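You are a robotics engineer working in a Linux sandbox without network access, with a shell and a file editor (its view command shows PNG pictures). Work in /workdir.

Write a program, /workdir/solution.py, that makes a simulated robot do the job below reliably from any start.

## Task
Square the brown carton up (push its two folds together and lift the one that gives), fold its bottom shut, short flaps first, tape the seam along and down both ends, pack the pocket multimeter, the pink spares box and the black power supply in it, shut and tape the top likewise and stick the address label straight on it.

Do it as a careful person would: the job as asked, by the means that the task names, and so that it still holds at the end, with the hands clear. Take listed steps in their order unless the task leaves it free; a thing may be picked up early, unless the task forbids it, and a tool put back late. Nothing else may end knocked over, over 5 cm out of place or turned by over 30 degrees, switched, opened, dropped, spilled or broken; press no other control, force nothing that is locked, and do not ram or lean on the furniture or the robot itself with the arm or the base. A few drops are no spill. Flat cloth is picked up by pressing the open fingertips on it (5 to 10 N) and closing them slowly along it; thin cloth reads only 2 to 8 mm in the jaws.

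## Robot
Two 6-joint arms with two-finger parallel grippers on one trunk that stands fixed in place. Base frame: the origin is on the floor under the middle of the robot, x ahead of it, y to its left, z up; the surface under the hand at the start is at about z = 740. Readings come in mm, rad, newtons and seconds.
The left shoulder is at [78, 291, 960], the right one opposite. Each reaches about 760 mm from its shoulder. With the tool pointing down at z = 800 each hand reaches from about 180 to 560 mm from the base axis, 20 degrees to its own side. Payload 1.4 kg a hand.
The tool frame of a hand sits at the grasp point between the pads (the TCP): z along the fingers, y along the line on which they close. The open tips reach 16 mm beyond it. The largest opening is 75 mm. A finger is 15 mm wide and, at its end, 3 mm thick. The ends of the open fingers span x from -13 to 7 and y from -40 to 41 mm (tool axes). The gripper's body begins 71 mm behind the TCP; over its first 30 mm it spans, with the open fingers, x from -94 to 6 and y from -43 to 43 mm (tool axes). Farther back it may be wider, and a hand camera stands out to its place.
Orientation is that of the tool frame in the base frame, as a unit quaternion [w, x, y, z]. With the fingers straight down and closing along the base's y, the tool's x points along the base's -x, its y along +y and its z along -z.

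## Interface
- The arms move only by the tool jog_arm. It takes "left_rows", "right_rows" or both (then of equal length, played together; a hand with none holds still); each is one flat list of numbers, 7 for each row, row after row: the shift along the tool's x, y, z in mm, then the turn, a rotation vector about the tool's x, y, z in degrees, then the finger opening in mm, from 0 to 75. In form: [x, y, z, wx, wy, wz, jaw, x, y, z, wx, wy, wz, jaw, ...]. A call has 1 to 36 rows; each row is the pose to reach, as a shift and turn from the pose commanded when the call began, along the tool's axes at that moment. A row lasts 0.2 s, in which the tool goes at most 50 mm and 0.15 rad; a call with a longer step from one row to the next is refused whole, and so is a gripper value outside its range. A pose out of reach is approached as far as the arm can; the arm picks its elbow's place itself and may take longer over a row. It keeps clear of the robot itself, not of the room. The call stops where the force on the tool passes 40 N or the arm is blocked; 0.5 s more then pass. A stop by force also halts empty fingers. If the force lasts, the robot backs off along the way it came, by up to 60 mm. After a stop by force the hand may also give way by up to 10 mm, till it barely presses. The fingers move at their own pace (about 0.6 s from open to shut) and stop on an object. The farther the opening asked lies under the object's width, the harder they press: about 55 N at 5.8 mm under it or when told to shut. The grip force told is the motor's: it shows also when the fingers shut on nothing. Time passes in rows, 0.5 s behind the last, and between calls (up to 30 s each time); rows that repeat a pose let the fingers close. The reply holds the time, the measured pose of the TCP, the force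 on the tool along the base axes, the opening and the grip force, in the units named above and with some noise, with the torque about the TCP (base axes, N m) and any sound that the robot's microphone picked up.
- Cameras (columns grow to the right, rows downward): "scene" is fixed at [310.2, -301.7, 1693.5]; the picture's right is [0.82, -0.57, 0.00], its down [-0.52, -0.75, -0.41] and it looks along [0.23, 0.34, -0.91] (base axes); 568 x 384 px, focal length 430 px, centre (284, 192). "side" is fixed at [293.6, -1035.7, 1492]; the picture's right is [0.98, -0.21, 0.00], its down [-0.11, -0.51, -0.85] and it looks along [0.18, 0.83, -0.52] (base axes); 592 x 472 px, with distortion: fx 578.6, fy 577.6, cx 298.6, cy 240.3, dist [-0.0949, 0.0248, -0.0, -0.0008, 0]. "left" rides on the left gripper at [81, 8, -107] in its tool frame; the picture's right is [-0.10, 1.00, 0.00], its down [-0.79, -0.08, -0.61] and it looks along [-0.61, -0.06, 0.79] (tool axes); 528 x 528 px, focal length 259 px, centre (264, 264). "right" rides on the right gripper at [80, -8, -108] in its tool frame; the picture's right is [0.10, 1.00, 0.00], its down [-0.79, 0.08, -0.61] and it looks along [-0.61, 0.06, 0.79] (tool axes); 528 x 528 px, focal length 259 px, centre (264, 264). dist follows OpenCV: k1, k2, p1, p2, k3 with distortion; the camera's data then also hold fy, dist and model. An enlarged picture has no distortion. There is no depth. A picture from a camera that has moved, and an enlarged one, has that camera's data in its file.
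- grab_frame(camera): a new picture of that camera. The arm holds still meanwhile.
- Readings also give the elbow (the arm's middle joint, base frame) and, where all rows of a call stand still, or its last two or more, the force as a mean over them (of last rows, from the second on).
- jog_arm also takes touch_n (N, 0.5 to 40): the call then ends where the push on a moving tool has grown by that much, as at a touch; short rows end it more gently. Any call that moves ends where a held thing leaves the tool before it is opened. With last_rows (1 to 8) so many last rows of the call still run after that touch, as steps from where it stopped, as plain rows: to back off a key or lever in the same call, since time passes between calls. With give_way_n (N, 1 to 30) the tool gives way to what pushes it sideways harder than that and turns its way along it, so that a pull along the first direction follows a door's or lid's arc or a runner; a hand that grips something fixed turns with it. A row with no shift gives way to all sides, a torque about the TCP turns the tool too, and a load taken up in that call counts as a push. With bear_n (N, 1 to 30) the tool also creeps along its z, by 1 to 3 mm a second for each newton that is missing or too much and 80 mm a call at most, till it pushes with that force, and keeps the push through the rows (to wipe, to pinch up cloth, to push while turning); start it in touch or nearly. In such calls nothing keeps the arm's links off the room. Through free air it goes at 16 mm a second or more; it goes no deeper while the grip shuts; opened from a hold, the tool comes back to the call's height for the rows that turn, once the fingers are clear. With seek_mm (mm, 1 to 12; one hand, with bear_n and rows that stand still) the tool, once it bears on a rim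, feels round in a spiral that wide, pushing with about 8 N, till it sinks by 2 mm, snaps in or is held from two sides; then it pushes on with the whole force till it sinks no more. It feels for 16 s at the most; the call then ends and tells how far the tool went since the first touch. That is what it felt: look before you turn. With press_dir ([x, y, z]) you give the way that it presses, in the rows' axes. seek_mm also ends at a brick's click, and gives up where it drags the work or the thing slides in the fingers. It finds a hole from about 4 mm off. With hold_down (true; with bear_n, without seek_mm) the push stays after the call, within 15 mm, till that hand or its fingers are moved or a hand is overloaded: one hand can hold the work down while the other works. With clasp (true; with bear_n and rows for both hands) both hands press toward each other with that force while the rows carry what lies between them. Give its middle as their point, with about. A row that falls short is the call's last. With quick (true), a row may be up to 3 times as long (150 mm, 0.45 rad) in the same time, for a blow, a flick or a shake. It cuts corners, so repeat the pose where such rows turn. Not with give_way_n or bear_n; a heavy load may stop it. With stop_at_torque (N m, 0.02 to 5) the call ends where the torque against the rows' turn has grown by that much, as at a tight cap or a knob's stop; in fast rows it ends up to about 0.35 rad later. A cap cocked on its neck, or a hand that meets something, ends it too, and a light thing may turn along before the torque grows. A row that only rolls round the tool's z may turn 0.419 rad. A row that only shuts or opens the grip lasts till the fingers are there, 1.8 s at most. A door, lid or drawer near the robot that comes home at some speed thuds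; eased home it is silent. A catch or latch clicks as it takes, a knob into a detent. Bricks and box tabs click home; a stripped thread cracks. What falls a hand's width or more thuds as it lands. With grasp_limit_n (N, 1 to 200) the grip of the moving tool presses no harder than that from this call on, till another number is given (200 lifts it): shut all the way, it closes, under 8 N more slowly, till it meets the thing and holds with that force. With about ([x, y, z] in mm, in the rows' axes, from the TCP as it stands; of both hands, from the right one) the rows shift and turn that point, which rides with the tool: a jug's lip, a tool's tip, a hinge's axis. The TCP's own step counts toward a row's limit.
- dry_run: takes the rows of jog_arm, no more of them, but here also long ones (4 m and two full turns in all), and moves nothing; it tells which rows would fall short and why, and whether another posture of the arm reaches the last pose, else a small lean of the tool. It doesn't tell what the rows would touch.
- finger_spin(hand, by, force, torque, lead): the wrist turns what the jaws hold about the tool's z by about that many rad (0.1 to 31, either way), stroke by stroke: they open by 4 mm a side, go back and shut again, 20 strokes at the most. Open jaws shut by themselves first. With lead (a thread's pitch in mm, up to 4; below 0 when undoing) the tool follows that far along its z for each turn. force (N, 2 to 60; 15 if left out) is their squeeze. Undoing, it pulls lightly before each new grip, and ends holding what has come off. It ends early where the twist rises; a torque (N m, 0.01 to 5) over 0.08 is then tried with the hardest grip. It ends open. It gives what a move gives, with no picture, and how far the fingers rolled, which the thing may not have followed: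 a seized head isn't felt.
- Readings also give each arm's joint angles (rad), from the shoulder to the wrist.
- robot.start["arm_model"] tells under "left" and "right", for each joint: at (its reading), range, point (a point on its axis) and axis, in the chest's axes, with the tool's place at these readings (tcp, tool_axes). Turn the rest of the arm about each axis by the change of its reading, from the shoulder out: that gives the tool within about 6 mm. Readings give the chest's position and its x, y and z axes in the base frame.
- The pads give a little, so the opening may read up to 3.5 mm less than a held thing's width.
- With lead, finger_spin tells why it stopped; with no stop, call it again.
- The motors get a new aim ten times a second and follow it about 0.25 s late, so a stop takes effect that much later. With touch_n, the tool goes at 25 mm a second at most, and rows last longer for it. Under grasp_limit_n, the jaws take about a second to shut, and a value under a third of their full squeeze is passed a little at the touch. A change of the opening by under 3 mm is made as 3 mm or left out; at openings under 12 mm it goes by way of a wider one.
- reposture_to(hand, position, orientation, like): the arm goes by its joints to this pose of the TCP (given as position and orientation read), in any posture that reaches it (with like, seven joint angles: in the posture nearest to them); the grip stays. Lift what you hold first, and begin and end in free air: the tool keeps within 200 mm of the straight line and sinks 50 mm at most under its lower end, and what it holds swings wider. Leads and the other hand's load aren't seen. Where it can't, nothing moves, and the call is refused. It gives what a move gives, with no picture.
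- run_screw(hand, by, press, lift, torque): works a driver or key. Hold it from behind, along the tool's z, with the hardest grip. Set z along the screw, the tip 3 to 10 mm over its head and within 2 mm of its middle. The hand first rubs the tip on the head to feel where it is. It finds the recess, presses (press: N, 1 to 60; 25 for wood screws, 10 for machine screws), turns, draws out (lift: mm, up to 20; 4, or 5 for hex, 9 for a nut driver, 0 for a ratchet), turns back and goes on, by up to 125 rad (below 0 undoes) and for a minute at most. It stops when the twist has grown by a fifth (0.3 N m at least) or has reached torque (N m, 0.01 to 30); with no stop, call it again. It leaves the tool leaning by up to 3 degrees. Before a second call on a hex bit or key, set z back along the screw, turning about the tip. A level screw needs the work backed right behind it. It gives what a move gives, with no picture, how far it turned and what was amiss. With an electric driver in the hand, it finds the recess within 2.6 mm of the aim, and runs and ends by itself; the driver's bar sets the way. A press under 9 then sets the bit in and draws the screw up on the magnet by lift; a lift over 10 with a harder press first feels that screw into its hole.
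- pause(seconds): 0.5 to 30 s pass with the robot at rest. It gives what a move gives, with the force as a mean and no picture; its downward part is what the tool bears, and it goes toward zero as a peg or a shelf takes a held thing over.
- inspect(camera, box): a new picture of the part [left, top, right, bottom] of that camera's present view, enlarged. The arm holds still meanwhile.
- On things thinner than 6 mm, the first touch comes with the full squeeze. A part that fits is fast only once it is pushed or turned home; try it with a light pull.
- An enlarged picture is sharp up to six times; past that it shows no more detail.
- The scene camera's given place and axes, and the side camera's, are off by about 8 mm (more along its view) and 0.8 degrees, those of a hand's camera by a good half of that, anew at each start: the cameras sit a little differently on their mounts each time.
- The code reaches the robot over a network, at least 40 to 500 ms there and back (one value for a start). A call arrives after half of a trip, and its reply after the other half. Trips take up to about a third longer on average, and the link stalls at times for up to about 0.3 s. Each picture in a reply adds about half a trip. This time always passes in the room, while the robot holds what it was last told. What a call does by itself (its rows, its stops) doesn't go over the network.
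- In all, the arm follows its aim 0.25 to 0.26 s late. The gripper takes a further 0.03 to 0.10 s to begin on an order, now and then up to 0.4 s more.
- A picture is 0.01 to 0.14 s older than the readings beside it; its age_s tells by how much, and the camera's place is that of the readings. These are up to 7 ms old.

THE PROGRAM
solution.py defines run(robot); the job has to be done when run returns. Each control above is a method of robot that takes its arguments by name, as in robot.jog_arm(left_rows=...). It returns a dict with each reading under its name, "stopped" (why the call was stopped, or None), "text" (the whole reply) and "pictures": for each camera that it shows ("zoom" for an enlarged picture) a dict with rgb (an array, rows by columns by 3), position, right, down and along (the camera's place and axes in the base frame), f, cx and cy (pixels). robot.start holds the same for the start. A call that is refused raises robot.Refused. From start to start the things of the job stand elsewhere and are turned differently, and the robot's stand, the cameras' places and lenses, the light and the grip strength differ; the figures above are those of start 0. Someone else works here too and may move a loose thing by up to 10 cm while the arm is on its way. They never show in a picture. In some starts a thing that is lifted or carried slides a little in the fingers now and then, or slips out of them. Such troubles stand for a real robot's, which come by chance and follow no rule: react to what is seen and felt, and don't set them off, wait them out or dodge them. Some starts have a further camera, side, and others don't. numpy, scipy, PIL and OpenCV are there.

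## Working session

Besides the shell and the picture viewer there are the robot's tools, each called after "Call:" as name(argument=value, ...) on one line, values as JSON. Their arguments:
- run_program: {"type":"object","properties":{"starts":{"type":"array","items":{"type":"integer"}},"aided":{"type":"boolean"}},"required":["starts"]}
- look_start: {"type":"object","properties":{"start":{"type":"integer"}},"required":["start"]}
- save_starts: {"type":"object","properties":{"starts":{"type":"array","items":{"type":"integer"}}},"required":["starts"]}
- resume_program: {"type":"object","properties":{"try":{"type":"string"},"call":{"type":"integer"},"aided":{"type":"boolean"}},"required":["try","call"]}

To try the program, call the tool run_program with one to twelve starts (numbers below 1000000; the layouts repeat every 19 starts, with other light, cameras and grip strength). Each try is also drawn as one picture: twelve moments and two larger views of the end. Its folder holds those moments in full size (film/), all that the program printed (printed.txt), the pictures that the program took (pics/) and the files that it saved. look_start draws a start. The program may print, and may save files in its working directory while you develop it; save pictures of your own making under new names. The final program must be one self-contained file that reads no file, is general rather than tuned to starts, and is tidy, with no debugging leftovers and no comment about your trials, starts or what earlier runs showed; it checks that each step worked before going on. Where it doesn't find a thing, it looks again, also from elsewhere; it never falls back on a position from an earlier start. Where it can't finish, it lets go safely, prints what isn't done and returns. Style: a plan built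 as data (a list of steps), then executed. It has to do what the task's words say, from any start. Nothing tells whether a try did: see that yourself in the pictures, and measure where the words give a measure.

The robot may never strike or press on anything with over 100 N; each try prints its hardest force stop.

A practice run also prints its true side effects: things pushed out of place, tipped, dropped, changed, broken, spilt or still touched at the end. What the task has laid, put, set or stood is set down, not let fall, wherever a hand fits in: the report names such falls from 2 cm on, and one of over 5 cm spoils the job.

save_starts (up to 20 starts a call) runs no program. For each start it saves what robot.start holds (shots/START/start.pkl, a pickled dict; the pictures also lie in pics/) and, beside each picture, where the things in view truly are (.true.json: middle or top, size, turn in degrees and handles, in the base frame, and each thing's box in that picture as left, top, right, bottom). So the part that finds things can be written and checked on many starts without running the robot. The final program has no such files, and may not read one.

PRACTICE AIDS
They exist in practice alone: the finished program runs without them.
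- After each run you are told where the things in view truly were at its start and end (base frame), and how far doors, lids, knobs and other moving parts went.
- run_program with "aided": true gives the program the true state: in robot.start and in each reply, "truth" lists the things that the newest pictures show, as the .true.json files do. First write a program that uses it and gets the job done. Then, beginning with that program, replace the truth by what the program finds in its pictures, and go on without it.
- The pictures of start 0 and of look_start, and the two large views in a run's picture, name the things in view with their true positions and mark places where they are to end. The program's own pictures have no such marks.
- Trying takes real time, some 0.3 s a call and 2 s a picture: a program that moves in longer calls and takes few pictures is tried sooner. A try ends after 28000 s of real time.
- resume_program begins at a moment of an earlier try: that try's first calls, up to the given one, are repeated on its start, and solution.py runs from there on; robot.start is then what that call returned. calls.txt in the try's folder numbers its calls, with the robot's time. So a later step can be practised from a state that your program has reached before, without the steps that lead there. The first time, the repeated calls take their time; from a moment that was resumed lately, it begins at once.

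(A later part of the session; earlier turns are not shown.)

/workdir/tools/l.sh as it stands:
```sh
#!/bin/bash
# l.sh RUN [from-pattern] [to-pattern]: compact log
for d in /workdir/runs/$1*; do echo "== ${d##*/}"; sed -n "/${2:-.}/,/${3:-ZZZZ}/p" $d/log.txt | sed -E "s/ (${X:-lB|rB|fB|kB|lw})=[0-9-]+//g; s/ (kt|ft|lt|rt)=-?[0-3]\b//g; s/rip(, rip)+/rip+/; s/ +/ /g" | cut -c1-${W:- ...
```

Call:
run_program(starts=[11,12,15,16,17,18], aided=true)

```text
start 11: the program ran to its end; ended at 888 s after 312 calls; force stops 0; side effects: none; picture: runs/069_start11/film.png
truly, at the start (base frame, mm): brown carton middle [275.0, -179.0, 742.0], turned -56.0 degrees; pocket multimeter middle [227.0, 108.0, 754.0], turned -95.0 degrees; brown carton inside top [240.0, -203.0, 818.0], turned -56.0 degrees; pink spares box middle [227.0, 11.0, 754.0], turned -176.0 degrees; black power supply middle [521.0, 86.0, 755.0], turned -67.0 degrees; address label middle [339.0, 60.0, 815.0], turned -84.0 degrees; label feeder middle [365.0, 63.0, 777.0], turned -84.0 degrees; brown carton back wall middle [359.0, -304.0, 751.0], turned to 178.0 degrees (shut 90.0, open 0.0); brown carton left wall middle [255.0, -150.0, 748.0], turned to 2.0 degrees (shut 90.0, open 0.0); brown carton back top flap middle [430.0, -255.0, 751.0], turned to 0.0 degrees (shut 90.0, open 0.0); brown carton front top flap middle [346.0, -131.0, 742.0], turned to 0.0 degrees (shut 90.0, open 0.0); brown carton left top flap middle [323.0, -104.0, 748.0], turned to 0.0 degrees (shut 90.0, open 0.0); brown carton back bottom flap middle [288.0, -352.0, 751.0], turned to 0.0 degrees (shut 90.0, open 0.0); brown carton front bottom flap middle [203.0, -228.0, 742.0], turned to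 0.0 degrees (shut 90.0, open 0.0); brown carton left bottom flap middle [187.0, -197.0, 748.0], turned to 0.0 degrees (shut 90.0, open 0.0); carton leaflet middle [703.0, -235.0, 873.0], turned -84.0 degrees
truly, at the end (base frame, mm): brown carton middle [496.0, -133.0, 790.0], turned -60.0 degrees; pocket multimeter middle [227.0, 108.0, 754.0], turned -95.0 degrees; brown carton inside top [429.0, -171.0, 748.0], turned -60.0 degrees; pink spares box middle [180.0, -32.0, 754.0], turned -169.0 degrees; black power supply middle [521.0, 86.0, 755.0], turned -67.0 degrees; address label middle [339.0, 60.0, 815.0], turned -84.0 degrees; brown carton back top flap middle [366.0, -214.0, 876.0], turned to 1.1 degrees (shut 90.0, open 0.0); brown carton left top flap middle [375.0, -76.0, 872.0], turned to -0.0 degrees (shut 90.0, open 0.0); brown carton right top flap middle [486.0, -270.0, 872.0], turned to 0.2 degrees (shut 90.0, open 0.0); brown carton front top flap middle [496.0, -132.0, 876.0], turned to -0.9 degrees (shut 90.0, open 0.0); brown carton back wall middle [365.0, -214.0, 790.0], turned to 92.6 degrees (shut 90.0, open 0.0); brown carton left wall middle [375.0, -76.0, 790.0], turned to 87.4 degrees (shut 90.0, open 0.0); label feeder middle [365.0, 63.0, 777.0], turned -84.0 degrees; brown carton right wall middle [486.0, -271.0, 790.0], turned to 87.4 degrees (shut 90.0, open 0.0); brown carton back bottom flap middle [399.0, -195.0, 742.0], turned to 90.3 degrees (shut 90.0, open 0.0); brown carton left bottom flap middle [395.0, -109.0, 746.0], turned to 90.0 degrees (shut 90.0, open 0.0)
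truly, parts that move: brown carton back wall turns from 90 (shut) to 0 (open) degrees: 178 at the start, 45 to 178 on the way, 92.6 at the end; brown carton left wall turns from 90 (shut) to 0 (open) degrees: 2 at the start, 2 to 135 on the way, 87.4 at the end; brown carton back top flap turns from 90 (shut) to 0 (open) degrees: 0 at the start, 0 to 2 on the way, 1.1 at the end; brown carton front top flap turns from 90 (shut) to 0 (open) degrees: 0 at the start, -1.7 to 2.6 on the way, -0.9 at the end; brown carton left top flap turns from 90 (shut) to 0 (open) degrees: 0 at the start, 0 to 0 on the way, -0 at the end; brown carton back bottom flap turns from 90 (shut) to 0 (open) degrees: 0 at the start, -2.6 to 90.4 on the way, 90.3 at the end; brown carton front bottom flap turns from 90 (shut) to 0 (open) degrees: 0 at the start, -6 to 90.4 on the way, 90.3 at the end; brown carton left bottom flap turns from 90 (shut) to 0 (open) degrees: 0 at the start, 0 to 152 on the way, 90 at the end
make room: the thing is out of reach
make room: the pink spares box is not in the fingers
pack the pocket multimeter: the pocket multimeter is out of reach
pack the pocket multimeter: the pocket multimeter is out of reach
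pack the pocket multimeter: the pocket multimeter is out of reach

start 12: the program ran to its end; ended at 1534 s after 566 calls; force stops 0; side effects: none; picture: runs/069_start12/film.png
truly, at the start (base frame, mm): brown carton middle [520.0, -192.0, 742.0], turned -90.0 degrees; pocket multimeter middle [448.0, 5.0, 754.0], turned 91.0 degrees; brown carton inside top [478.0, -192.0, 818.0], turned -90.0 degrees; pink spares box middle [451.0, 190.0, 754.0], turned -126.0 degrees; black power supply middle [654.0, -39.0, 755.0], turned -83.0 degrees; address label middle [637.0, 93.0, 815.0], turned -100.0 degrees; brown carton front bottom flap middle [434.0, -191.0, 742.0], turned to 0.0 degrees (shut 90.0, open 0.0); brown carton left bottom flap middle [437.0, -156.0, 748.0], turned to 0.0 degrees (shut 90.0, open 0.0); brown carton back bottom flap middle [433.0, -341.0, 751.0], turned to 0.0 degrees (shut 90.0, open 0.0); brown carton left wall middle [520.0, -156.0, 748.0], turned to 2.0 degrees (shut 90.0, open 0.0); brown carton right bottom flap middle [437.0, -376.0, 744.0], turned to -0.0 degrees (shut 90.0, open 0.0); brown carton back wall middle [520.0, -341.0, 751.0], turned to 178.0 degrees (shut 90.0, open 0.0); brown carton right wall middle [519.0, -377.0, 744.0], turned to 2.0 degrees (shut 90.0, open 0.0); brown carton left top flap middle [602.0, -157.0, 748.0], turned to 0.0 degrees (shut 90.0, open 0.0); brown carton front top flap middle [606.0, -192.0, 742.0], turned to 0.0 degrees (shut 90.0, open 0.0); brown carton back top flap middle [606.0, -342.0, 751.0], turned to 0.0 degrees (shut 90.0, open 0.0)
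truly, at the end (base frame, mm): brown carton middle [520.0, -119.0, 790.0], turned -56.0 degrees; pocket multimeter middle [420.0, -193.0, 762.0], turned 34.0 degrees; brown carton inside top [456.0, -163.0, 748.0], turned -56.0 degrees; pink spares box middle [462.0, -119.0, 761.0], turned 34.0 degrees; black power supply middle [515.0, -197.0, 762.0], turned -145.0 degrees; address label middle [482.0, -148.0, 840.0], turned -145.0 degrees; brown carton back top flap middle [427.0, -189.0, 838.0], turned to 90.2 degrees (shut 90.0, open 0.0); brown carton left top flap middle [417.0, -103.0, 834.0], turned to 90.0 degrees (shut 90.0, open 0.0); brown carton right top flap middle [498.0, -227.0, 834.0], turned to 90.0 degrees (shut 90.0, open 0.0); brown carton front top flap middle [488.0, -141.0, 838.0], turned to 90.3 degrees (shut 90.0, open 0.0); brown carton back wall middle [396.0, -210.0, 790.0], turned to 92.1 degrees (shut 90.0, open 0.0); brown carton left wall middle [395.0, -73.0, 790.0], turned to 87.9 degrees (shut 90.0, open 0.0); brown carton right wall middle [521.0, -257.0, 790.0], turned to 87.9 degrees (shut 90.0, open 0.0); brown carton back bottom flap middle [427.0, -189.0, 742.0], turned to 90.0 degrees (shut 90.0, open 0.0); brown carton left bottom flap middle [417.0, -103.0, 745.0], turned to 89.7 degrees (shut 90.0, open 0.0); brown carton right bottom flap middle [498.0, -227.0, 745.0], turned to 89.7 degrees (shut 90.0, open 0.0)
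truly, parts that move: brown carton front bottom flap turns from 90 (shut) to 0 (open) degrees: 0 at the start, -7.9 to 90.4 on the way, 90 at the end; brown carton left bottom flap turns from 90 (shut) to 0 (open) degrees: 0 at the start, 0 to 148.5 on the way, 89.7 at the end; brown carton back bottom flap turns from 90 (shut) to 0 (open) degrees: 0 at the start, -1.9 to 90.3 on the way, 90 at the end; brown carton left wall turns from 90 (shut) to 0 (open) degrees: 2 at the start, 2 to 135 on the way, 87.9 at the end; brown carton right bottom flap turns from 90 (shut) to 0 (open) degrees: -0 at the start, -0 to 141.4 on the way, 89.7 at the end; brown carton back wall turns from 90 (shut) to 0 (open) degrees: 178 at the start, 45 to 178 on the way, 92.1 at the end; brown carton right wall turns from 90 (shut) to 0 (open) degrees: 2 at the start, 2 to 135 on the way, 87.9 at the end; brown carton left top flap turns from 90 (shut) to 0 (open) degrees: 0 at the start, 0 to 139.8 on the way, 90 at the end

start 15: the program ran to its end; ended at 929 s after 329 calls; force stops 0; side effects: none; picture: runs/069_start15/film.png
truly, at the start (base frame, mm): brown carton middle [511.0, -199.0, 742.0], turned -61.0 degrees; pocket multimeter middle [522.0, 100.0, 754.0], turned -177.0 degrees; brown carton inside top [474.0, -219.0, 818.0], turned -61.0 degrees; pink spares box middle [474.0, -19.0, 754.0], turned -83.0 degrees; black power supply middle [679.0, -35.0, 755.0], turned 148.0 degrees; address label middle [662.0, 105.0, 815.0], turned -103.0 degrees; brown carton left bottom flap middle [422.0, -208.0, 748.0], turned to 0.0 degrees (shut 90.0, open 0.0); brown carton front bottom flap middle [435.0, -240.0, 742.0], turned to 0.0 degrees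 (shut 90.0, open 0.0); brown carton left wall middle [494.0, -168.0, 748.0], turned to 2.0 degrees (shut 90.0, open 0.0); brown carton left top flap middle [567.0, -129.0, 748.0], turned to 0.0 degrees (shut 90.0, open 0.0); brown carton front top flap middle [587.0, -158.0, 742.0], turned to 0.0 degrees (shut 90.0, open 0.0); brown carton back bottom flap middle [507.0, -372.0, 751.0], turned to 0.0 degrees (shut 90.0, open 0.0); brown carton back wall middle [583.0, -331.0, 751.0], turned to 178.0 degrees (shut 90.0, open 0.0)
truly, at the end (base frame, mm): brown carton middle [511.0, -199.0, 742.0], turned -61.0 degrees; pocket multimeter middle [522.0, 100.0, 754.0], turned -177.0 degrees; brown carton inside top [474.0, -219.0, 818.0], turned -61.0 degrees; pink spares box middle [474.0, -19.0, 754.0], turned -83.0 degrees; black power supply middle [679.0, -35.0, 755.0], turned 148.0 degrees; address label middle [662.0, 105.0, 815.0], turned -103.0 degrees; brown carton back bottom flap middle [507.0, -372.0, 751.0], turned to 0.0 degrees (shut 90.0, open 0.0); brown carton right bottom flap middle [527.0, -401.0, 744.0], turned to -0.0 degrees (shut 90.0, open 0.0); blue tape gun middle [563.0, -565.0, 769.0], turned 15.0 degrees; brown carton front bottom flap middle [435.0, -240.0, 742.0], turned to 0.0 degrees (shut 90.0, open 0.0); brown carton left bottom flap middle [422.0, -208.0, 748.0], turned to 0.0 degrees (shut 90.0, open 0.0); brown carton back wall middle [583.0, -331.0, 751.0], turned to 178.0 degrees (shut 90.0, open 0.0)
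truly, parts that move: brown carton left bottom flap turns from 90 (shut) to 0 (open) degrees: 0 at the start, 0 to 0 on the way, 0 at the end; brown carton front bottom flap turns from 90 (shut) to 0 (open) degrees: 0 at the start, 0 to 0 on the way, 0 at the end; brown carton left wall turns from 90 (shut) to 0 (open) degrees: 2 at the start, 2 to 2 on the way, 2 at the end; brown carton left top flap turns from 90 (shut) to 0 (open) degrees: 0 at the start, 0 to 0 on the way, 0 at the end; brown carton front top flap turns from 90 (shut) to 0 (open) degrees: 0 at the start, 0 to 0 on the way, 0 at the end; brown carton back bottom flap turns from 90 (shut) to 0 (open) degrees: 0 at the start, 0 to 0 on the way, 0 at the end; brown carton back wall turns from 90 (shut) to 0 (open) degrees: 178 at the start, 178 to 178 on the way, 178 at the end; brown carton back top flap turns from 90 (shut) to 0 (open) degrees: 0 at the start, 0 to 0 on the way, 0 at the end
look the table over: the pink spares box is not to be seen
look the table over: the pink spares box is not to be seen
look the table over: the pink spares box is not to be seen
look the table over: the pink spares box is not to be seen
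look the table over: the pink spares box is not to be seen

start 16: the program ran to its end; ended at 1525 s after 555 calls; force stops 0; side effects: none; picture: runs/069_start16/film.png
truly, at the start (base frame, mm): pocket multimeter middle [457.0, 198.0, 754.0], turned -113.0 degrees; brown carton inside top [332.0, -247.0, 818.0], turned -73.0 degrees; pink spares box middle [360.0, 77.0, 754.0], turned 102.0 degrees; black power supply middle [459.0, 17.0, 755.0], turned 12.0 degrees; address label middle [602.0, 72.0, 815.0], turned -71.0 degrees; brown carton left wall middle [362.0, -201.0, 748.0], turned to 2.0 degrees (shut 90.0, open 0.0); brown carton left bottom flap middle [283.0, -226.0, 748.0], turned to 0.0 degrees (shut 90.0, open 0.0); brown carton left top flap middle [441.0, -177.0, 748.0], turned to 0.0 degrees (shut 90.0, open 0.0); brown carton front bottom flap middle [290.0, -260.0, 742.0], turned to 0.0 degrees (shut 90.0, open 0.0); brown carton front top flap middle [455.0, -210.0, 742.0], turned to 0.0 degrees (shut 90.0, open 0.0); brown carton back wall middle [416.0, -378.0, 751.0], turned to 178.0 degrees (shut 90.0, open 0.0); brown carton back bottom flap middle [334.0, -404.0, 751.0], turned to 0.0 degrees (shut 90.0, open 0.0); brown carton back top flap middle [499.0, -353.0, 751.0], turned to 0.0 degrees (shut 90.0, open 0.0); carton leaflet middle [702.0, -235.0, 873.0], turned -85.0 degrees; label feeder middle [627.0, 81.0, 777.0], turned -71.0 degrees
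truly, at the end (base frame, mm): brown carton middle [484.0, -123.0, 790.0], turned -59.0 degrees; pocket multimeter middle [379.0, -190.0, 762.0], turned -149.0 degrees; brown carton inside top [418.0, -162.0, 748.0], turned -59.0 degrees; pink spares box middle [423.0, -117.0, 761.0], turned -149.0 degrees; black power supply middle [471.0, -201.0, 762.0], turned -149.0 degrees; address label middle [446.0, -150.0, 840.0], turned -150.0 degrees; brown carton back top flap middle [388.0, -187.0, 838.0], turned to 90.2 degrees (shut 90.0, open 0.0); brown carton left top flap middle [383.0, -101.0, 834.0], turned to 90.0 degrees (shut 90.0, open 0.0); brown carton front top flap middle [451.0, -142.0, 838.0], turned to 90.3 degrees (shut 90.0, open 0.0); brown carton right top flap middle [456.0, -229.0, 834.0], turned to 90.0 degrees (shut 90.0, open 0.0); brown carton back wall middle [355.0, -207.0, 790.0], turned to 92.5 degrees (shut 90.0, open 0.0); brown carton left wall middle [363.0, -69.0, 790.0], turned to 87.5 degrees (shut 90.0, open 0.0); brown carton right wall middle [477.0, -261.0, 790.0], turned to 87.5 degrees (shut 90.0, open 0.0); brown carton back bottom flap middle [388.0, -187.0, 742.0], turned to 90.0 degrees (shut 90.0, open 0.0); brown carton left bottom flap middle [383.0, -101.0, 745.0], turned to 89.7 degrees (shut 90.0, open 0.0); brown carton front bottom flap middle [451.0, -142.0, 742.0], turned to 90.0 degrees (shut 90.0, open 0.0)
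truly, parts that move: brown carton left wall turns from 90 (shut) to 0 (open) degrees: 2 at the start, 2 to 135 on the way, 87.5 at the end; brown carton left bottom flap turns from 90 (shut) to 0 (open) degrees: 0 at the start, 0 to 151.8 on the way, 89.7 at the end; brown carton left top flap turns from 90 (shut) to 0 (open) degrees: 0 at the start, 0 to 139.8 on the way, 90 at the end; brown carton front bottom flap turns from 90 (shut) to 0 (open) degrees: 0 at the start, -7.2 to 90.4 on the way, 90 at the end; brown carton front top flap turns from 90 (shut) to 0 (open) degrees: 0 at the start, -1.7 to 90.4 on the way, 90.3 at the end; brown carton back wall turns from 90 (shut) to 0 (open) degrees: 178 at the start, 45 to 178 on the way, 92.5 at the end; brown carton back bottom flap turns from 90 (shut) to 0 (open) degrees: 0 at the start, -2.3 to 90.4 on the way, 90 at the end; brown carton back top flap turns from 90 (shut) to 0 (open) degrees: 0 at the start, 0 to 90.3 on the way, 90.2 at the end

start 17: the program ran to its end; ended at 1371 s after 541 calls; force stops 0; side effects: none; picture: runs/069_start17/film.png
truly, at the start (base frame, mm): brown carton middle [499.0, -183.0, 742.0], turned -78.0 degrees; pocket multimeter middle [535.0, 186.0, 754.0], turned 12.0 degrees; brown carton inside top [458.0, -192.0, 818.0], turned -78.0 degrees; pink spares box middle [387.0, 54.0, 754.0], turned -35.0 degrees; black power supply middle [521.0, 17.0, 755.0], turned -81.0 degrees; address label middle [666.0, 100.0, 815.0], turned -53.0 degrees; brown carton left bottom flap middle [411.0, -166.0, 748.0], turned to 0.0 degrees (shut 90.0, open 0.0); brown carton front bottom flap middle [414.0, -202.0, 742.0], turned to 0.0 degrees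 (shut 90.0, open 0.0); brown carton left wall middle [491.0, -149.0, 748.0], turned to 2.0 degrees (shut 90.0, open 0.0); brown carton back bottom flap middle [447.0, -348.0, 751.0], turned to 0.0 degrees (shut 90.0, open 0.0); brown carton left top flap middle [572.0, -131.0, 748.0], turned to 0.0 degrees (shut 90.0, open 0.0); brown carton front top flap middle [583.0, -165.0, 742.0], turned to 0.0 degrees (shut 90.0, open 0.0); brown carton back wall middle [531.0, -329.0, 751.0], turned to 178.0 degrees (shut 90.0, open 0.0); brown carton back top flap middle [615.0, -311.0, 751.0], turned to 0.0 degrees (shut 90.0, open 0.0)
truly, at the end (base frame, mm): brown carton middle [502.0, -122.0, 790.0], turned -60.0 degrees; pocket multimeter middle [398.0, -188.0, 762.0], turned -151.0 degrees; brown carton inside top [436.0, -160.0, 748.0], turned -60.0 degrees; pink spares box middle [444.0, -114.0, 761.0], turned -149.0 degrees; black power supply middle [493.0, -197.0, 762.0], turned -149.0 degrees; address label middle [464.0, -150.0, 840.0], turned -150.0 degrees; brown carton left top flap middle [402.0, -98.0, 834.0], turned to 90.0 degrees (shut 90.0, open 0.0); brown carton back top flap middle [405.0, -185.0, 838.0], turned to 90.2 degrees (shut 90.0, open 0.0); brown carton front top flap middle [469.0, -141.0, 838.0], turned to 90.3 degrees (shut 90.0, open 0.0); brown carton left wall middle [381.0, -66.0, 790.0], turned to 87.5 degrees (shut 90.0, open 0.0); brown carton back wall middle [372.0, -204.0, 790.0], turned to 92.5 degrees (shut 90.0, open 0.0); brown carton right top flap middle [473.0, -227.0, 834.0], turned to 90.0 degrees (shut 90.0, open 0.0); brown carton left bottom flap middle [402.0, -98.0, 745.0], turned to 89.7 degrees (shut 90.0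, open 0.0); brown carton back bottom flap middle [405.0, -185.0, 742.0], turned to 90.0 degrees (shut 90.0, open 0.0); brown carton front bottom flap middle [469.0, -141.0, 742.0], turned to 90.0 degrees (shut 90.0, open 0.0); brown carton right wall middle [493.0, -260.0, 790.0], turned to 87.5 degrees (shut 90.0, open 0.0)
truly, parts that move: brown carton left bottom flap turns from 90 (shut) to 0 (open) degrees: 0 at the start, 0 to 152.6 on the way, 89.7 at the end; brown carton front bottom flap turns from 90 (shut) to 0 (open) degrees: 0 at the start, -9.8 to 90.4 on the way, 90 at the end; brown carton left wall turns from 90 (shut) to 0 (open) degrees: 2 at the start, 2 to 135 on the way, 87.5 at the end; brown carton back bottom flap turns from 90 (shut) to 0 (open) degrees: 0 at the start, -1.9 to 90.4 on the way, 90 at the end; brown carton left top flap turns from 90 (shut) to 0 (open) degrees: 0 at the start, -1.3 to 139.7 on the way, 90 at the end; brown carton front top flap turns from 90 (shut) to 0 (open) degrees: 0 at the start, -1.7 to 90.4 on the way, 90.3 at the end; brown carton back wall turns from 90 (shut) to 0 (open) degrees: 178 at the start, 45 to 178 on the way, 92.5 at the end; brown carton back top flap turns from 90 (shut) to 0 (open) degrees: 0 at the start, 0 to 90.3 on the way, 90.2 at the end

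start 18: the program ran to its end; ended at 1579 s after 607 calls; force stops 0; side effects: none; picture: runs/069_start18/film.png
truly, at the start (base frame, mm): brown carton middle [415.0, -174.0, 742.0], turned -73.0 degrees; pocket multimeter middle [399.0, 55.0, 754.0], turned -144.0 degrees; brown carton inside top [374.0, -186.0, 818.0], turned -73.0 degrees; pink spares box middle [338.0, 233.0, 754.0], turned 119.0 degrees; black power supply middle [553.0, -10.0, 755.0], turned -122.0 degrees; address label middle [527.0, 135.0, 815.0], turned -85.0 degrees; brown carton left bottom flap middle [326.0, -164.0, 748.0], turned to 0.0 degrees (shut 90.0, open 0.0); brown carton left wall middle [405.0, -141.0, 748.0], turned to 2.0 degrees (shut 90.0, open 0.0); brown carton front bottom flap middle [332.0, -199.0, 742.0], turned to 0.0 degrees (shut 90.0, open 0.0); brown carton left top flap middle [484.0, -117.0, 748.0], turned to 0.0 degrees (shut 90.0, open 0.0); brown carton front top flap middle [498.0, -150.0, 742.0], turned to 0.0 degrees (shut 90.0, open 0.0); brown carton back bottom flap middle [375.0, -343.0, 751.0], turned to 0.0 degrees (shut 90.0, open 0.0); brown carton back wall middle [457.0, -318.0, 751.0], turned to 178.0 degrees (shut 90.0, open 0.0); brown carton right bottom flap middle [388.0, -375.0, 744.0], turned to -0.0 degrees (shut 90.0, open 0.0); brown carton right wall middle [467.0, -352.0, 744.0], turned to 2.0 degrees (shut 90.0, open 0.0); brown carton back top flap middle [540.0, -294.0, 751.0], turned to 0.0 degrees (shut 90.0, open 0.0)
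truly, at the end (base frame, mm): brown carton middle [494.0, -95.0, 790.0], turned -59.0 degrees; pocket multimeter middle [390.0, -162.0, 762.0], turned -149.0 degrees; brown carton inside top [428.0, -134.0, 748.0], turned -59.0 degrees; pink spares box middle [435.0, -89.0, 761.0], turned 32.0 degrees; black power supply middle [484.0, -173.0, 762.0], turned -147.0 degrees; address label middle [454.0, -123.0, 840.0], turned -149.0 degrees; brown carton back top flap middle [398.0, -160.0, 838.0], turned to 90.2 degrees (shut 90.0, open 0.0); brown carton left top flap middle [394.0, -73.0, 834.0], turned to 90.0 degrees (shut 90.0, open 0.0); brown carton front top flap middle [461.0, -115.0, 838.0], turned to 90.3 degrees (shut 90.0, open 0.0); brown carton right top flap middle [466.0, -201.0, 834.0], turned to 90.0 degrees (shut 90.0, open 0.0); brown carton back wall middle [366.0, -179.0, 790.0], turned to 92.5 degrees (shut 90.0, open 0.0); brown carton left wall middle [373.0, -41.0, 790.0], turned to 87.5 degrees (shut 90.0, open 0.0); label feeder middle [553.0, 137.0, 777.0], turned -85.0 degrees; brown carton right wall middle [487.0, -233.0, 790.0], turned to 87.5 degrees (shut 90.0, open 0.0); brown carton back bottom flap middle [398.0, -160.0, 742.0], turned to 90.0 degrees (shut 90.0, open 0.0); brown carton left bottom flap middle [394.0, -73.0, 745.0], turned to 89.7 degrees (shut 90.0, open 0.0)
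truly, parts that move: brown carton left bottom flap turns from 90 (shut) to 0 (open) degrees: 0 at the start, 0 to 152.1 on the way, 89.7 at the end; brown carton left wall turns from 90 (shut) to 0 (open) degrees: 2 at the start, 2 to 135 on the way, 87.5 at the end; brown carton front bottom flap turns from 90 (shut) to 0 (open) degrees: 0 at the start, -8.3 to 90.4 on the way, 90 at the end; brown carton left top flap turns from 90 (shut) to 0 (open) degrees: 0 at the start, -1.4 to 139.8 on the way, 90 at the end; brown carton front top flap turns from 90 (shut) to 0 (open) degrees: 0 at the start, -1.7 to 90.4 on the way, 90.3 at the end; brown carton back bottom flap turns from 90 (shut) to 0 (open) degrees: 0 at the start, -2.4 to 90.4 on the way, 90 at the end; brown carton back wall turns from 90 (shut) to 0 (open) degrees: 178 at the start, 45 to 178 on the way, 92.5 at the end; brown carton right bottom flap turns from 90 (shut) to 0 (open) degrees: -0 at the start, -0 to 139.5 on the way, 89.7 at the end
tape the bottom: there is tape missing on the right end
```

```bash
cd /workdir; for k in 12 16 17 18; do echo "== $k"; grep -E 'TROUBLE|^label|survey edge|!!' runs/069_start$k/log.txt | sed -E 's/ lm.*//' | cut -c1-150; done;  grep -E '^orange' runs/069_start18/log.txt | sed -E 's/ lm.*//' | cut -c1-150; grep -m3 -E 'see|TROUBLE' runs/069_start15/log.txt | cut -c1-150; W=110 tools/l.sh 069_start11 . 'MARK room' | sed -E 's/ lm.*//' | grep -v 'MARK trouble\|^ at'
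```

```text
== 12
survey edge 352.0 332.0 worst 2.7
label 78.4 [ 0.5  0.7 -2.7] [0.  0.  1.4] [-0.7  1.6 -2.8] 
== 16
survey edge 254.0 322.0 worst 3.9
label 77.7 [-3.4  2.6 -1.9] [ 0.  0. -1.] [ 0.9  0.9 -4.3] 
== 17
survey edge 286.0 372.0 worst 3.7
label 83.9 [0.1 4.4 0.1] [0.  0.  0.2] [0.2 0.1 0.5] 
== 18
survey edge 194.0 320.0 worst 3.1
TROUBLE tape there is tape missing on the right end @tape:578>check_tape:600
label 81.1 [ 3.5  0.4 -1.8] [0.  0.  1.1] [-0.9  0.8 -1.7] 
orange [9.4 8.9 8.5 8.6 8.9 8.5 8.7 8.6 8.5 8.5 8.5 8.5 8.4 8.3 8.3] [8.9 9.  8. ] [nan nan nan] 
orange [9.4 8.9 8.9 8.6 8.9 8.5 8.7 8.6 8.5 8.6 8.5 8.5 8.4 8.3 8.4] [8.9 9.  8. ] [0.7 0.6 0.6] 
orange [9.4 8.9 8.9 8.8 8.9 8.8 8.7 8.7 8.5 8.6 8.5 8.5 8.4 8.3 8.4] [8.9 9.  8. ] [0.7 0.8 0.8] 
orange [9.  8.4 8.5 8.5 8.3 8.  8.3 8.3 8.8 8.5 8.6 8.4 8.4 8.2 8.3] [nan nan 6.2] [1.6 1.5 1.2] 
orange [9.2 8.5 8.7 8.7 8.7 8.7 8.8 8.7 8.8 8.7 8.6 8.4 8.5 8.5 8.4] [nan nan 6.2] [1.9 1.9 1.7] 
orange [9.2 8.5 8.7 8.7 8.7 8.7 8.8 8.7 8.8 8.7 8.6 8.4 8.5 8.6 8.4] [6.2 6.1 6.2] [1.9 1.9 1.7] 
orange [8.8 8.6 8.4 8.8 8.7 8.9 8.6 8.8 8.4 8.4 8.6 8.5 8.5 8.5 8.3] [nan 5.5 5.7] [2.6 3.2 3.9] 
orange [8.8 8.6 8.6 8.8 8.7 8.9 8.6 8.9 8.8 8.7 8.6 8.6 8.5 8.5 8.4] [5.9 5.6 5.8] [3.3 3.8 4.4] 
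   see pink p1 e0.68 c0.14 d0.1 UNSURE moved [102.1  83.6] 
TROUBLE survey the pink spares box is not to be seen @
   see pink p30 e0.67 c0.20 d0.1 UNSURE moved [102.9  95.9] 
== 069_start11
survey edge 152.0 368.0 worst 2.6
MARK survey call 61 t=141
MARK share call 61 t=141
 see multimeter p29 e0.61 c0.39 d0.2 moved [0.8 0.9] err [0.8 1.7] -0.0
TROUBLE room the thing is out of reach @make_room:244>drag_item:208
 see pink p31 e0.73 c0.14 d0.2 UNSURE moved [0.4 0.2] err [-0.9 -0.3] -0.0
 see pink p31 e0.73 c0.14 d0.2 UNSURE moved [0.4 0.2] err [-0.9 -0.3] -0.0
 see pink p32 e0.66 c0.27 d0.4 UNSURE moved [1.5 0.4] err [-1.9 0.3] 0.6
 see pink p31 e0.72 c0.22 d0.2 UNSURE moved [0.7 0. ] err [-1.2 -0.1] 0.2
 see pink p33 e0.80 c0.73 d0.4 moved [1.4 0.7] err [-1. 1.1] 0.9
took pink spares box 0.0
TROUBLE room the pink spares box is not in the fingers @make_room:244>move_aside:239>shift_item:224>shift:156>
 see pink p35 e0.19 c0.29 d0.8 UNSURE moved [56.4 10.2] err [-0.1 10.5] -16.3
 see pink p35 e0.66 c0.89 d0.4 moved [65.6 4.9] err [ 0.3 -0.3] -1.2
MARK room call 93 t=246
 see carton p37 e0.44 c0.87 d0.2 moved [0.2 0.1] err [ 0.3 -0.3] 0.3
drag
 see carton p39 e0.42 c0.95 d0.2 moved [3.6 2.5] err [-0.3 0.4] -0.3
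 see carton p41 e0.44 c0.94 d0.3 moved [0.6 0.2] err [0.2 0.8] -0.1
table 740.0 738.5
between 371.2 4.8
open 11
far
 see box p43 e0.61 d0.2 moved [2.5 0.8] err [0.5 0.3] 0.2 skew -2/-2 [ 0 -1 0 1] 1s
MARK square call 130 t=356
 see box p45 e0.65 d0.4 moved [2.4 0.2] err [ 3.3 -0.1] 0.3 skew -2/-2 [-1 -1 1 0] 1s
carry [ 0. 0. 15.] 0.0 0.0
pinch 3.0
down 3.0
 see box p46 e0.57 d0.1 moved [4.4 0.6] err [-0.2 0.9] -0.3 skew 1/1 [-1 -2 0 0] 1s
MARK stood call 143 t=397
 see box p48 e0.66 d0.1 moved [1.5 0. ] err [ 0.5 -0.5] -0.2 skew 1/1 [-1 0 -1 0] 1s
fold
fold
fold
fold
 see box p50 e0.44 d0.1 moved [0.6 1. ] err [-0.3 -0.1] -0.3 skew 2/1 [96 84 0 0] 5s
MARK short call 160 t=453
 see box p52 e0.61 d0.1 moved [1. 0.2] err [-0.9 0.7] -0.4 skew 0/1 [93 83 -1 0] 3s
held 2.9
tucked
 see box p54 e0.51 d0.1 moved [4.1 0.1] err [0.4 1.1] -0.4 skew 2/3 [90 94 -2 35] 2s
MARK tuck call 174 t=503
 see box p56 e0.65 d0.1 moved [0.5 0.1] err [0.6 0.6] -0.3 skew 3/3 [87 96 -2 36] 2s
fold
fold
fold
fold
 see box p58 e0.57 d0.1 moved [1.3 0.4] err [-0.5 -0.5] 0.1 skew 2/3 [91 91 53 53] 2s
MARK long call 190 t=550
 see gun p60 e0.73 c0.83 d0.3 moved [1.2 0. ] err [ 1.6 -2.4] 0.9
took tape gun 21.8
held 94.7 [2.4 1.3 0.3] -1.3
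held 74.6 [-1.2 1.2 0.1] -2.1
 see gun p63 e0.67 c0.80 d0.3 moved [5. 0.4] err [ 1. -3.1] 0.6
 see gun p64 e0.80 c0.28 d0.2 moved [0.7 0.4] err [ 0.4 -3.4] 0.9
took tape gun 21.8
held 89.6 [-0.8 -0.3 -0.2] -1.4
 see box p66 e0.53 d0.2 moved [3.8 0.1] err [-4.1 0.8] -0.0 skew 2/3 [93 90 52 53] 1s
held 97.9 [-0.6 -0.7 0.5] -0.7
tape [131.5 0.2 -49. ]
tape [125.7 1.4 -51. ]
tape [125.1 0.3 -5.1] rip
tape [104.7 -0.5 22.1]
tape [106.1 0.5 13.7] rip
tape [81.8 1.7 14.3] rip
tape [ 8.8 0.5 14.1] rip+
aside [-82. 57. 175.5] 0.0 5.2 19.3 112.7 rip+
held 94.6 [-0.3 0.2 0.7] 0.2
tape [-94.3 1.3 10.7] rip+
tape [-104. 1.8 10. ] rip
tape [-112.7 3. 9.7]
tape [-139.3 4.3 -11.1]
tape [-123.9 0.6 -11.5] rip
tape [-124.5 1. -49.6] rip
tape [-207.7 2.2 -52.9]
held 92.1 [-0.8 -0.1 0. ] -1.1
 see gun p70 e0.79 c0.29 d0.1 moved [0.5 0.6] err [ 2. -3.1] 0.5
 see box p71 e0.54 d0.1 moved [5.8 0.1] err [ 1.4 -2.1] 0.1 skew 2/3 [90 90 90 90] 1s
orange [8.5 8.1 8.2 8.4 8.3 8.4 8.4 8.2 8.2 8.2 8.3 8.3 8.3 8.1 7.8] [nan 5.9 6.6] [1. 1.1 1.1]
 see box p75 e0.53 d0.1 moved [0.9 0.2] err [ 0.8 -2.7] 0.3 skew 2/3 [90 90 90 90] 1s
orange [8.5 8.1 8.2 8.4 8.3 8.4 8.4 8.2 8.2 8.3 8.3 8.3 8.3 8.2 8. ] [6.6 6.8 7. ] [2.7 2.6 2.7]
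MARK tape call 259 t=710
 see box p79 e0.40 d0.3 moved [1.4 0.2] err [ 0.1 -1.5] 0.1 skew 3/3 [90 90 90 90] 1s
roll
roll
roll
roll
roll
 see box p81 e0.59 d0.1 moved [9.6 1.7] err [ 1.3 -1.8] -0.5 skew -3/3 [-1 0 2 1] 1s
 see box p81 e0.11 d0.3 UNSURE moved [55.5 4. ] err [-12. -50.9] -2.8 skew 1/3 [ 1 -1 -1 -2] 2s
 see box p81 e0.15 d0.1 UNSURE moved [55.3 3.8] err [ -8.9 -51.1] -2.6 skew -0/3 [90 90 90 90] 2s
MARK up call 274 t=754
 see box p83 e0.69 d0.5 moved [0.8 0.1] err [ 1.9 -1.2] -0.4 skew -3/3 [0 0 3 1] 2s
carry [ 0. 0. 15.] 0.0 0.0
pinch 3.1
down 3.1
 see box p84 e0.57 d0.1 moved [3.1 0.3] err [-0.2 -1.9] -0.1 skew -3/3 [ 0 -1 2 -2] 1s
MARK stood call 287 t=794
TROUBLE pm the pocket multimeter is out of reach @pack:710>hand_over:704
 see box p87 e0.56 d0.1 moved [2. 0.2] err [-1.2 -0.2] -0.3 skew -3/3 [ 9 0 0 -1] 2s
 see box p87 e0.56 d0.1 moved [2. 0.2] err [-1.3 -0.2] -0.3 skew -3/3 [ 9 0 0 -1] 3s
 see box p87 e0.15 d0.3 UNSURE moved [4.9 0.2] err [ 4.6 -1.6] -0.2 skew 4/3 [ 0 0 47 37] 2s
 see box p87 e0.26 d0.2 UNSURE moved [3.1 0.2] err [0.9 1. ] -0.3 skew -0/3 [90 90 90 90] 1s
TROUBLE pm the pocket multimeter is out of reach @pack:710>hand_over:704
 see box p90 e0.51 d0.2 moved [0.8 0.1] err [-0.6 0.1] -0.2 skew -3/3 [-1 -1 0 -1] 3s
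 see box p90 e0.51 d0.2 moved [0.8 0.1] err [-0.5 0.1] -0.2 skew -3/3 [ 0 -1 0 -1] 3s
 see box p90 e0.15 d0.3 UNSURE moved [9. 1.2] err [3.5 7.9] 0.9 skew 3/3 [ 0 -1 51 39] 2s
 see box p90 e0.28 d0.2 moved [1.6 0.1] err [-0.4 1.1] -0.4 skew -2/3 [90 90 90 90] 1s
TROUBLE pm the pocket multimeter is out of reach @pack:710>hand_over:704
```

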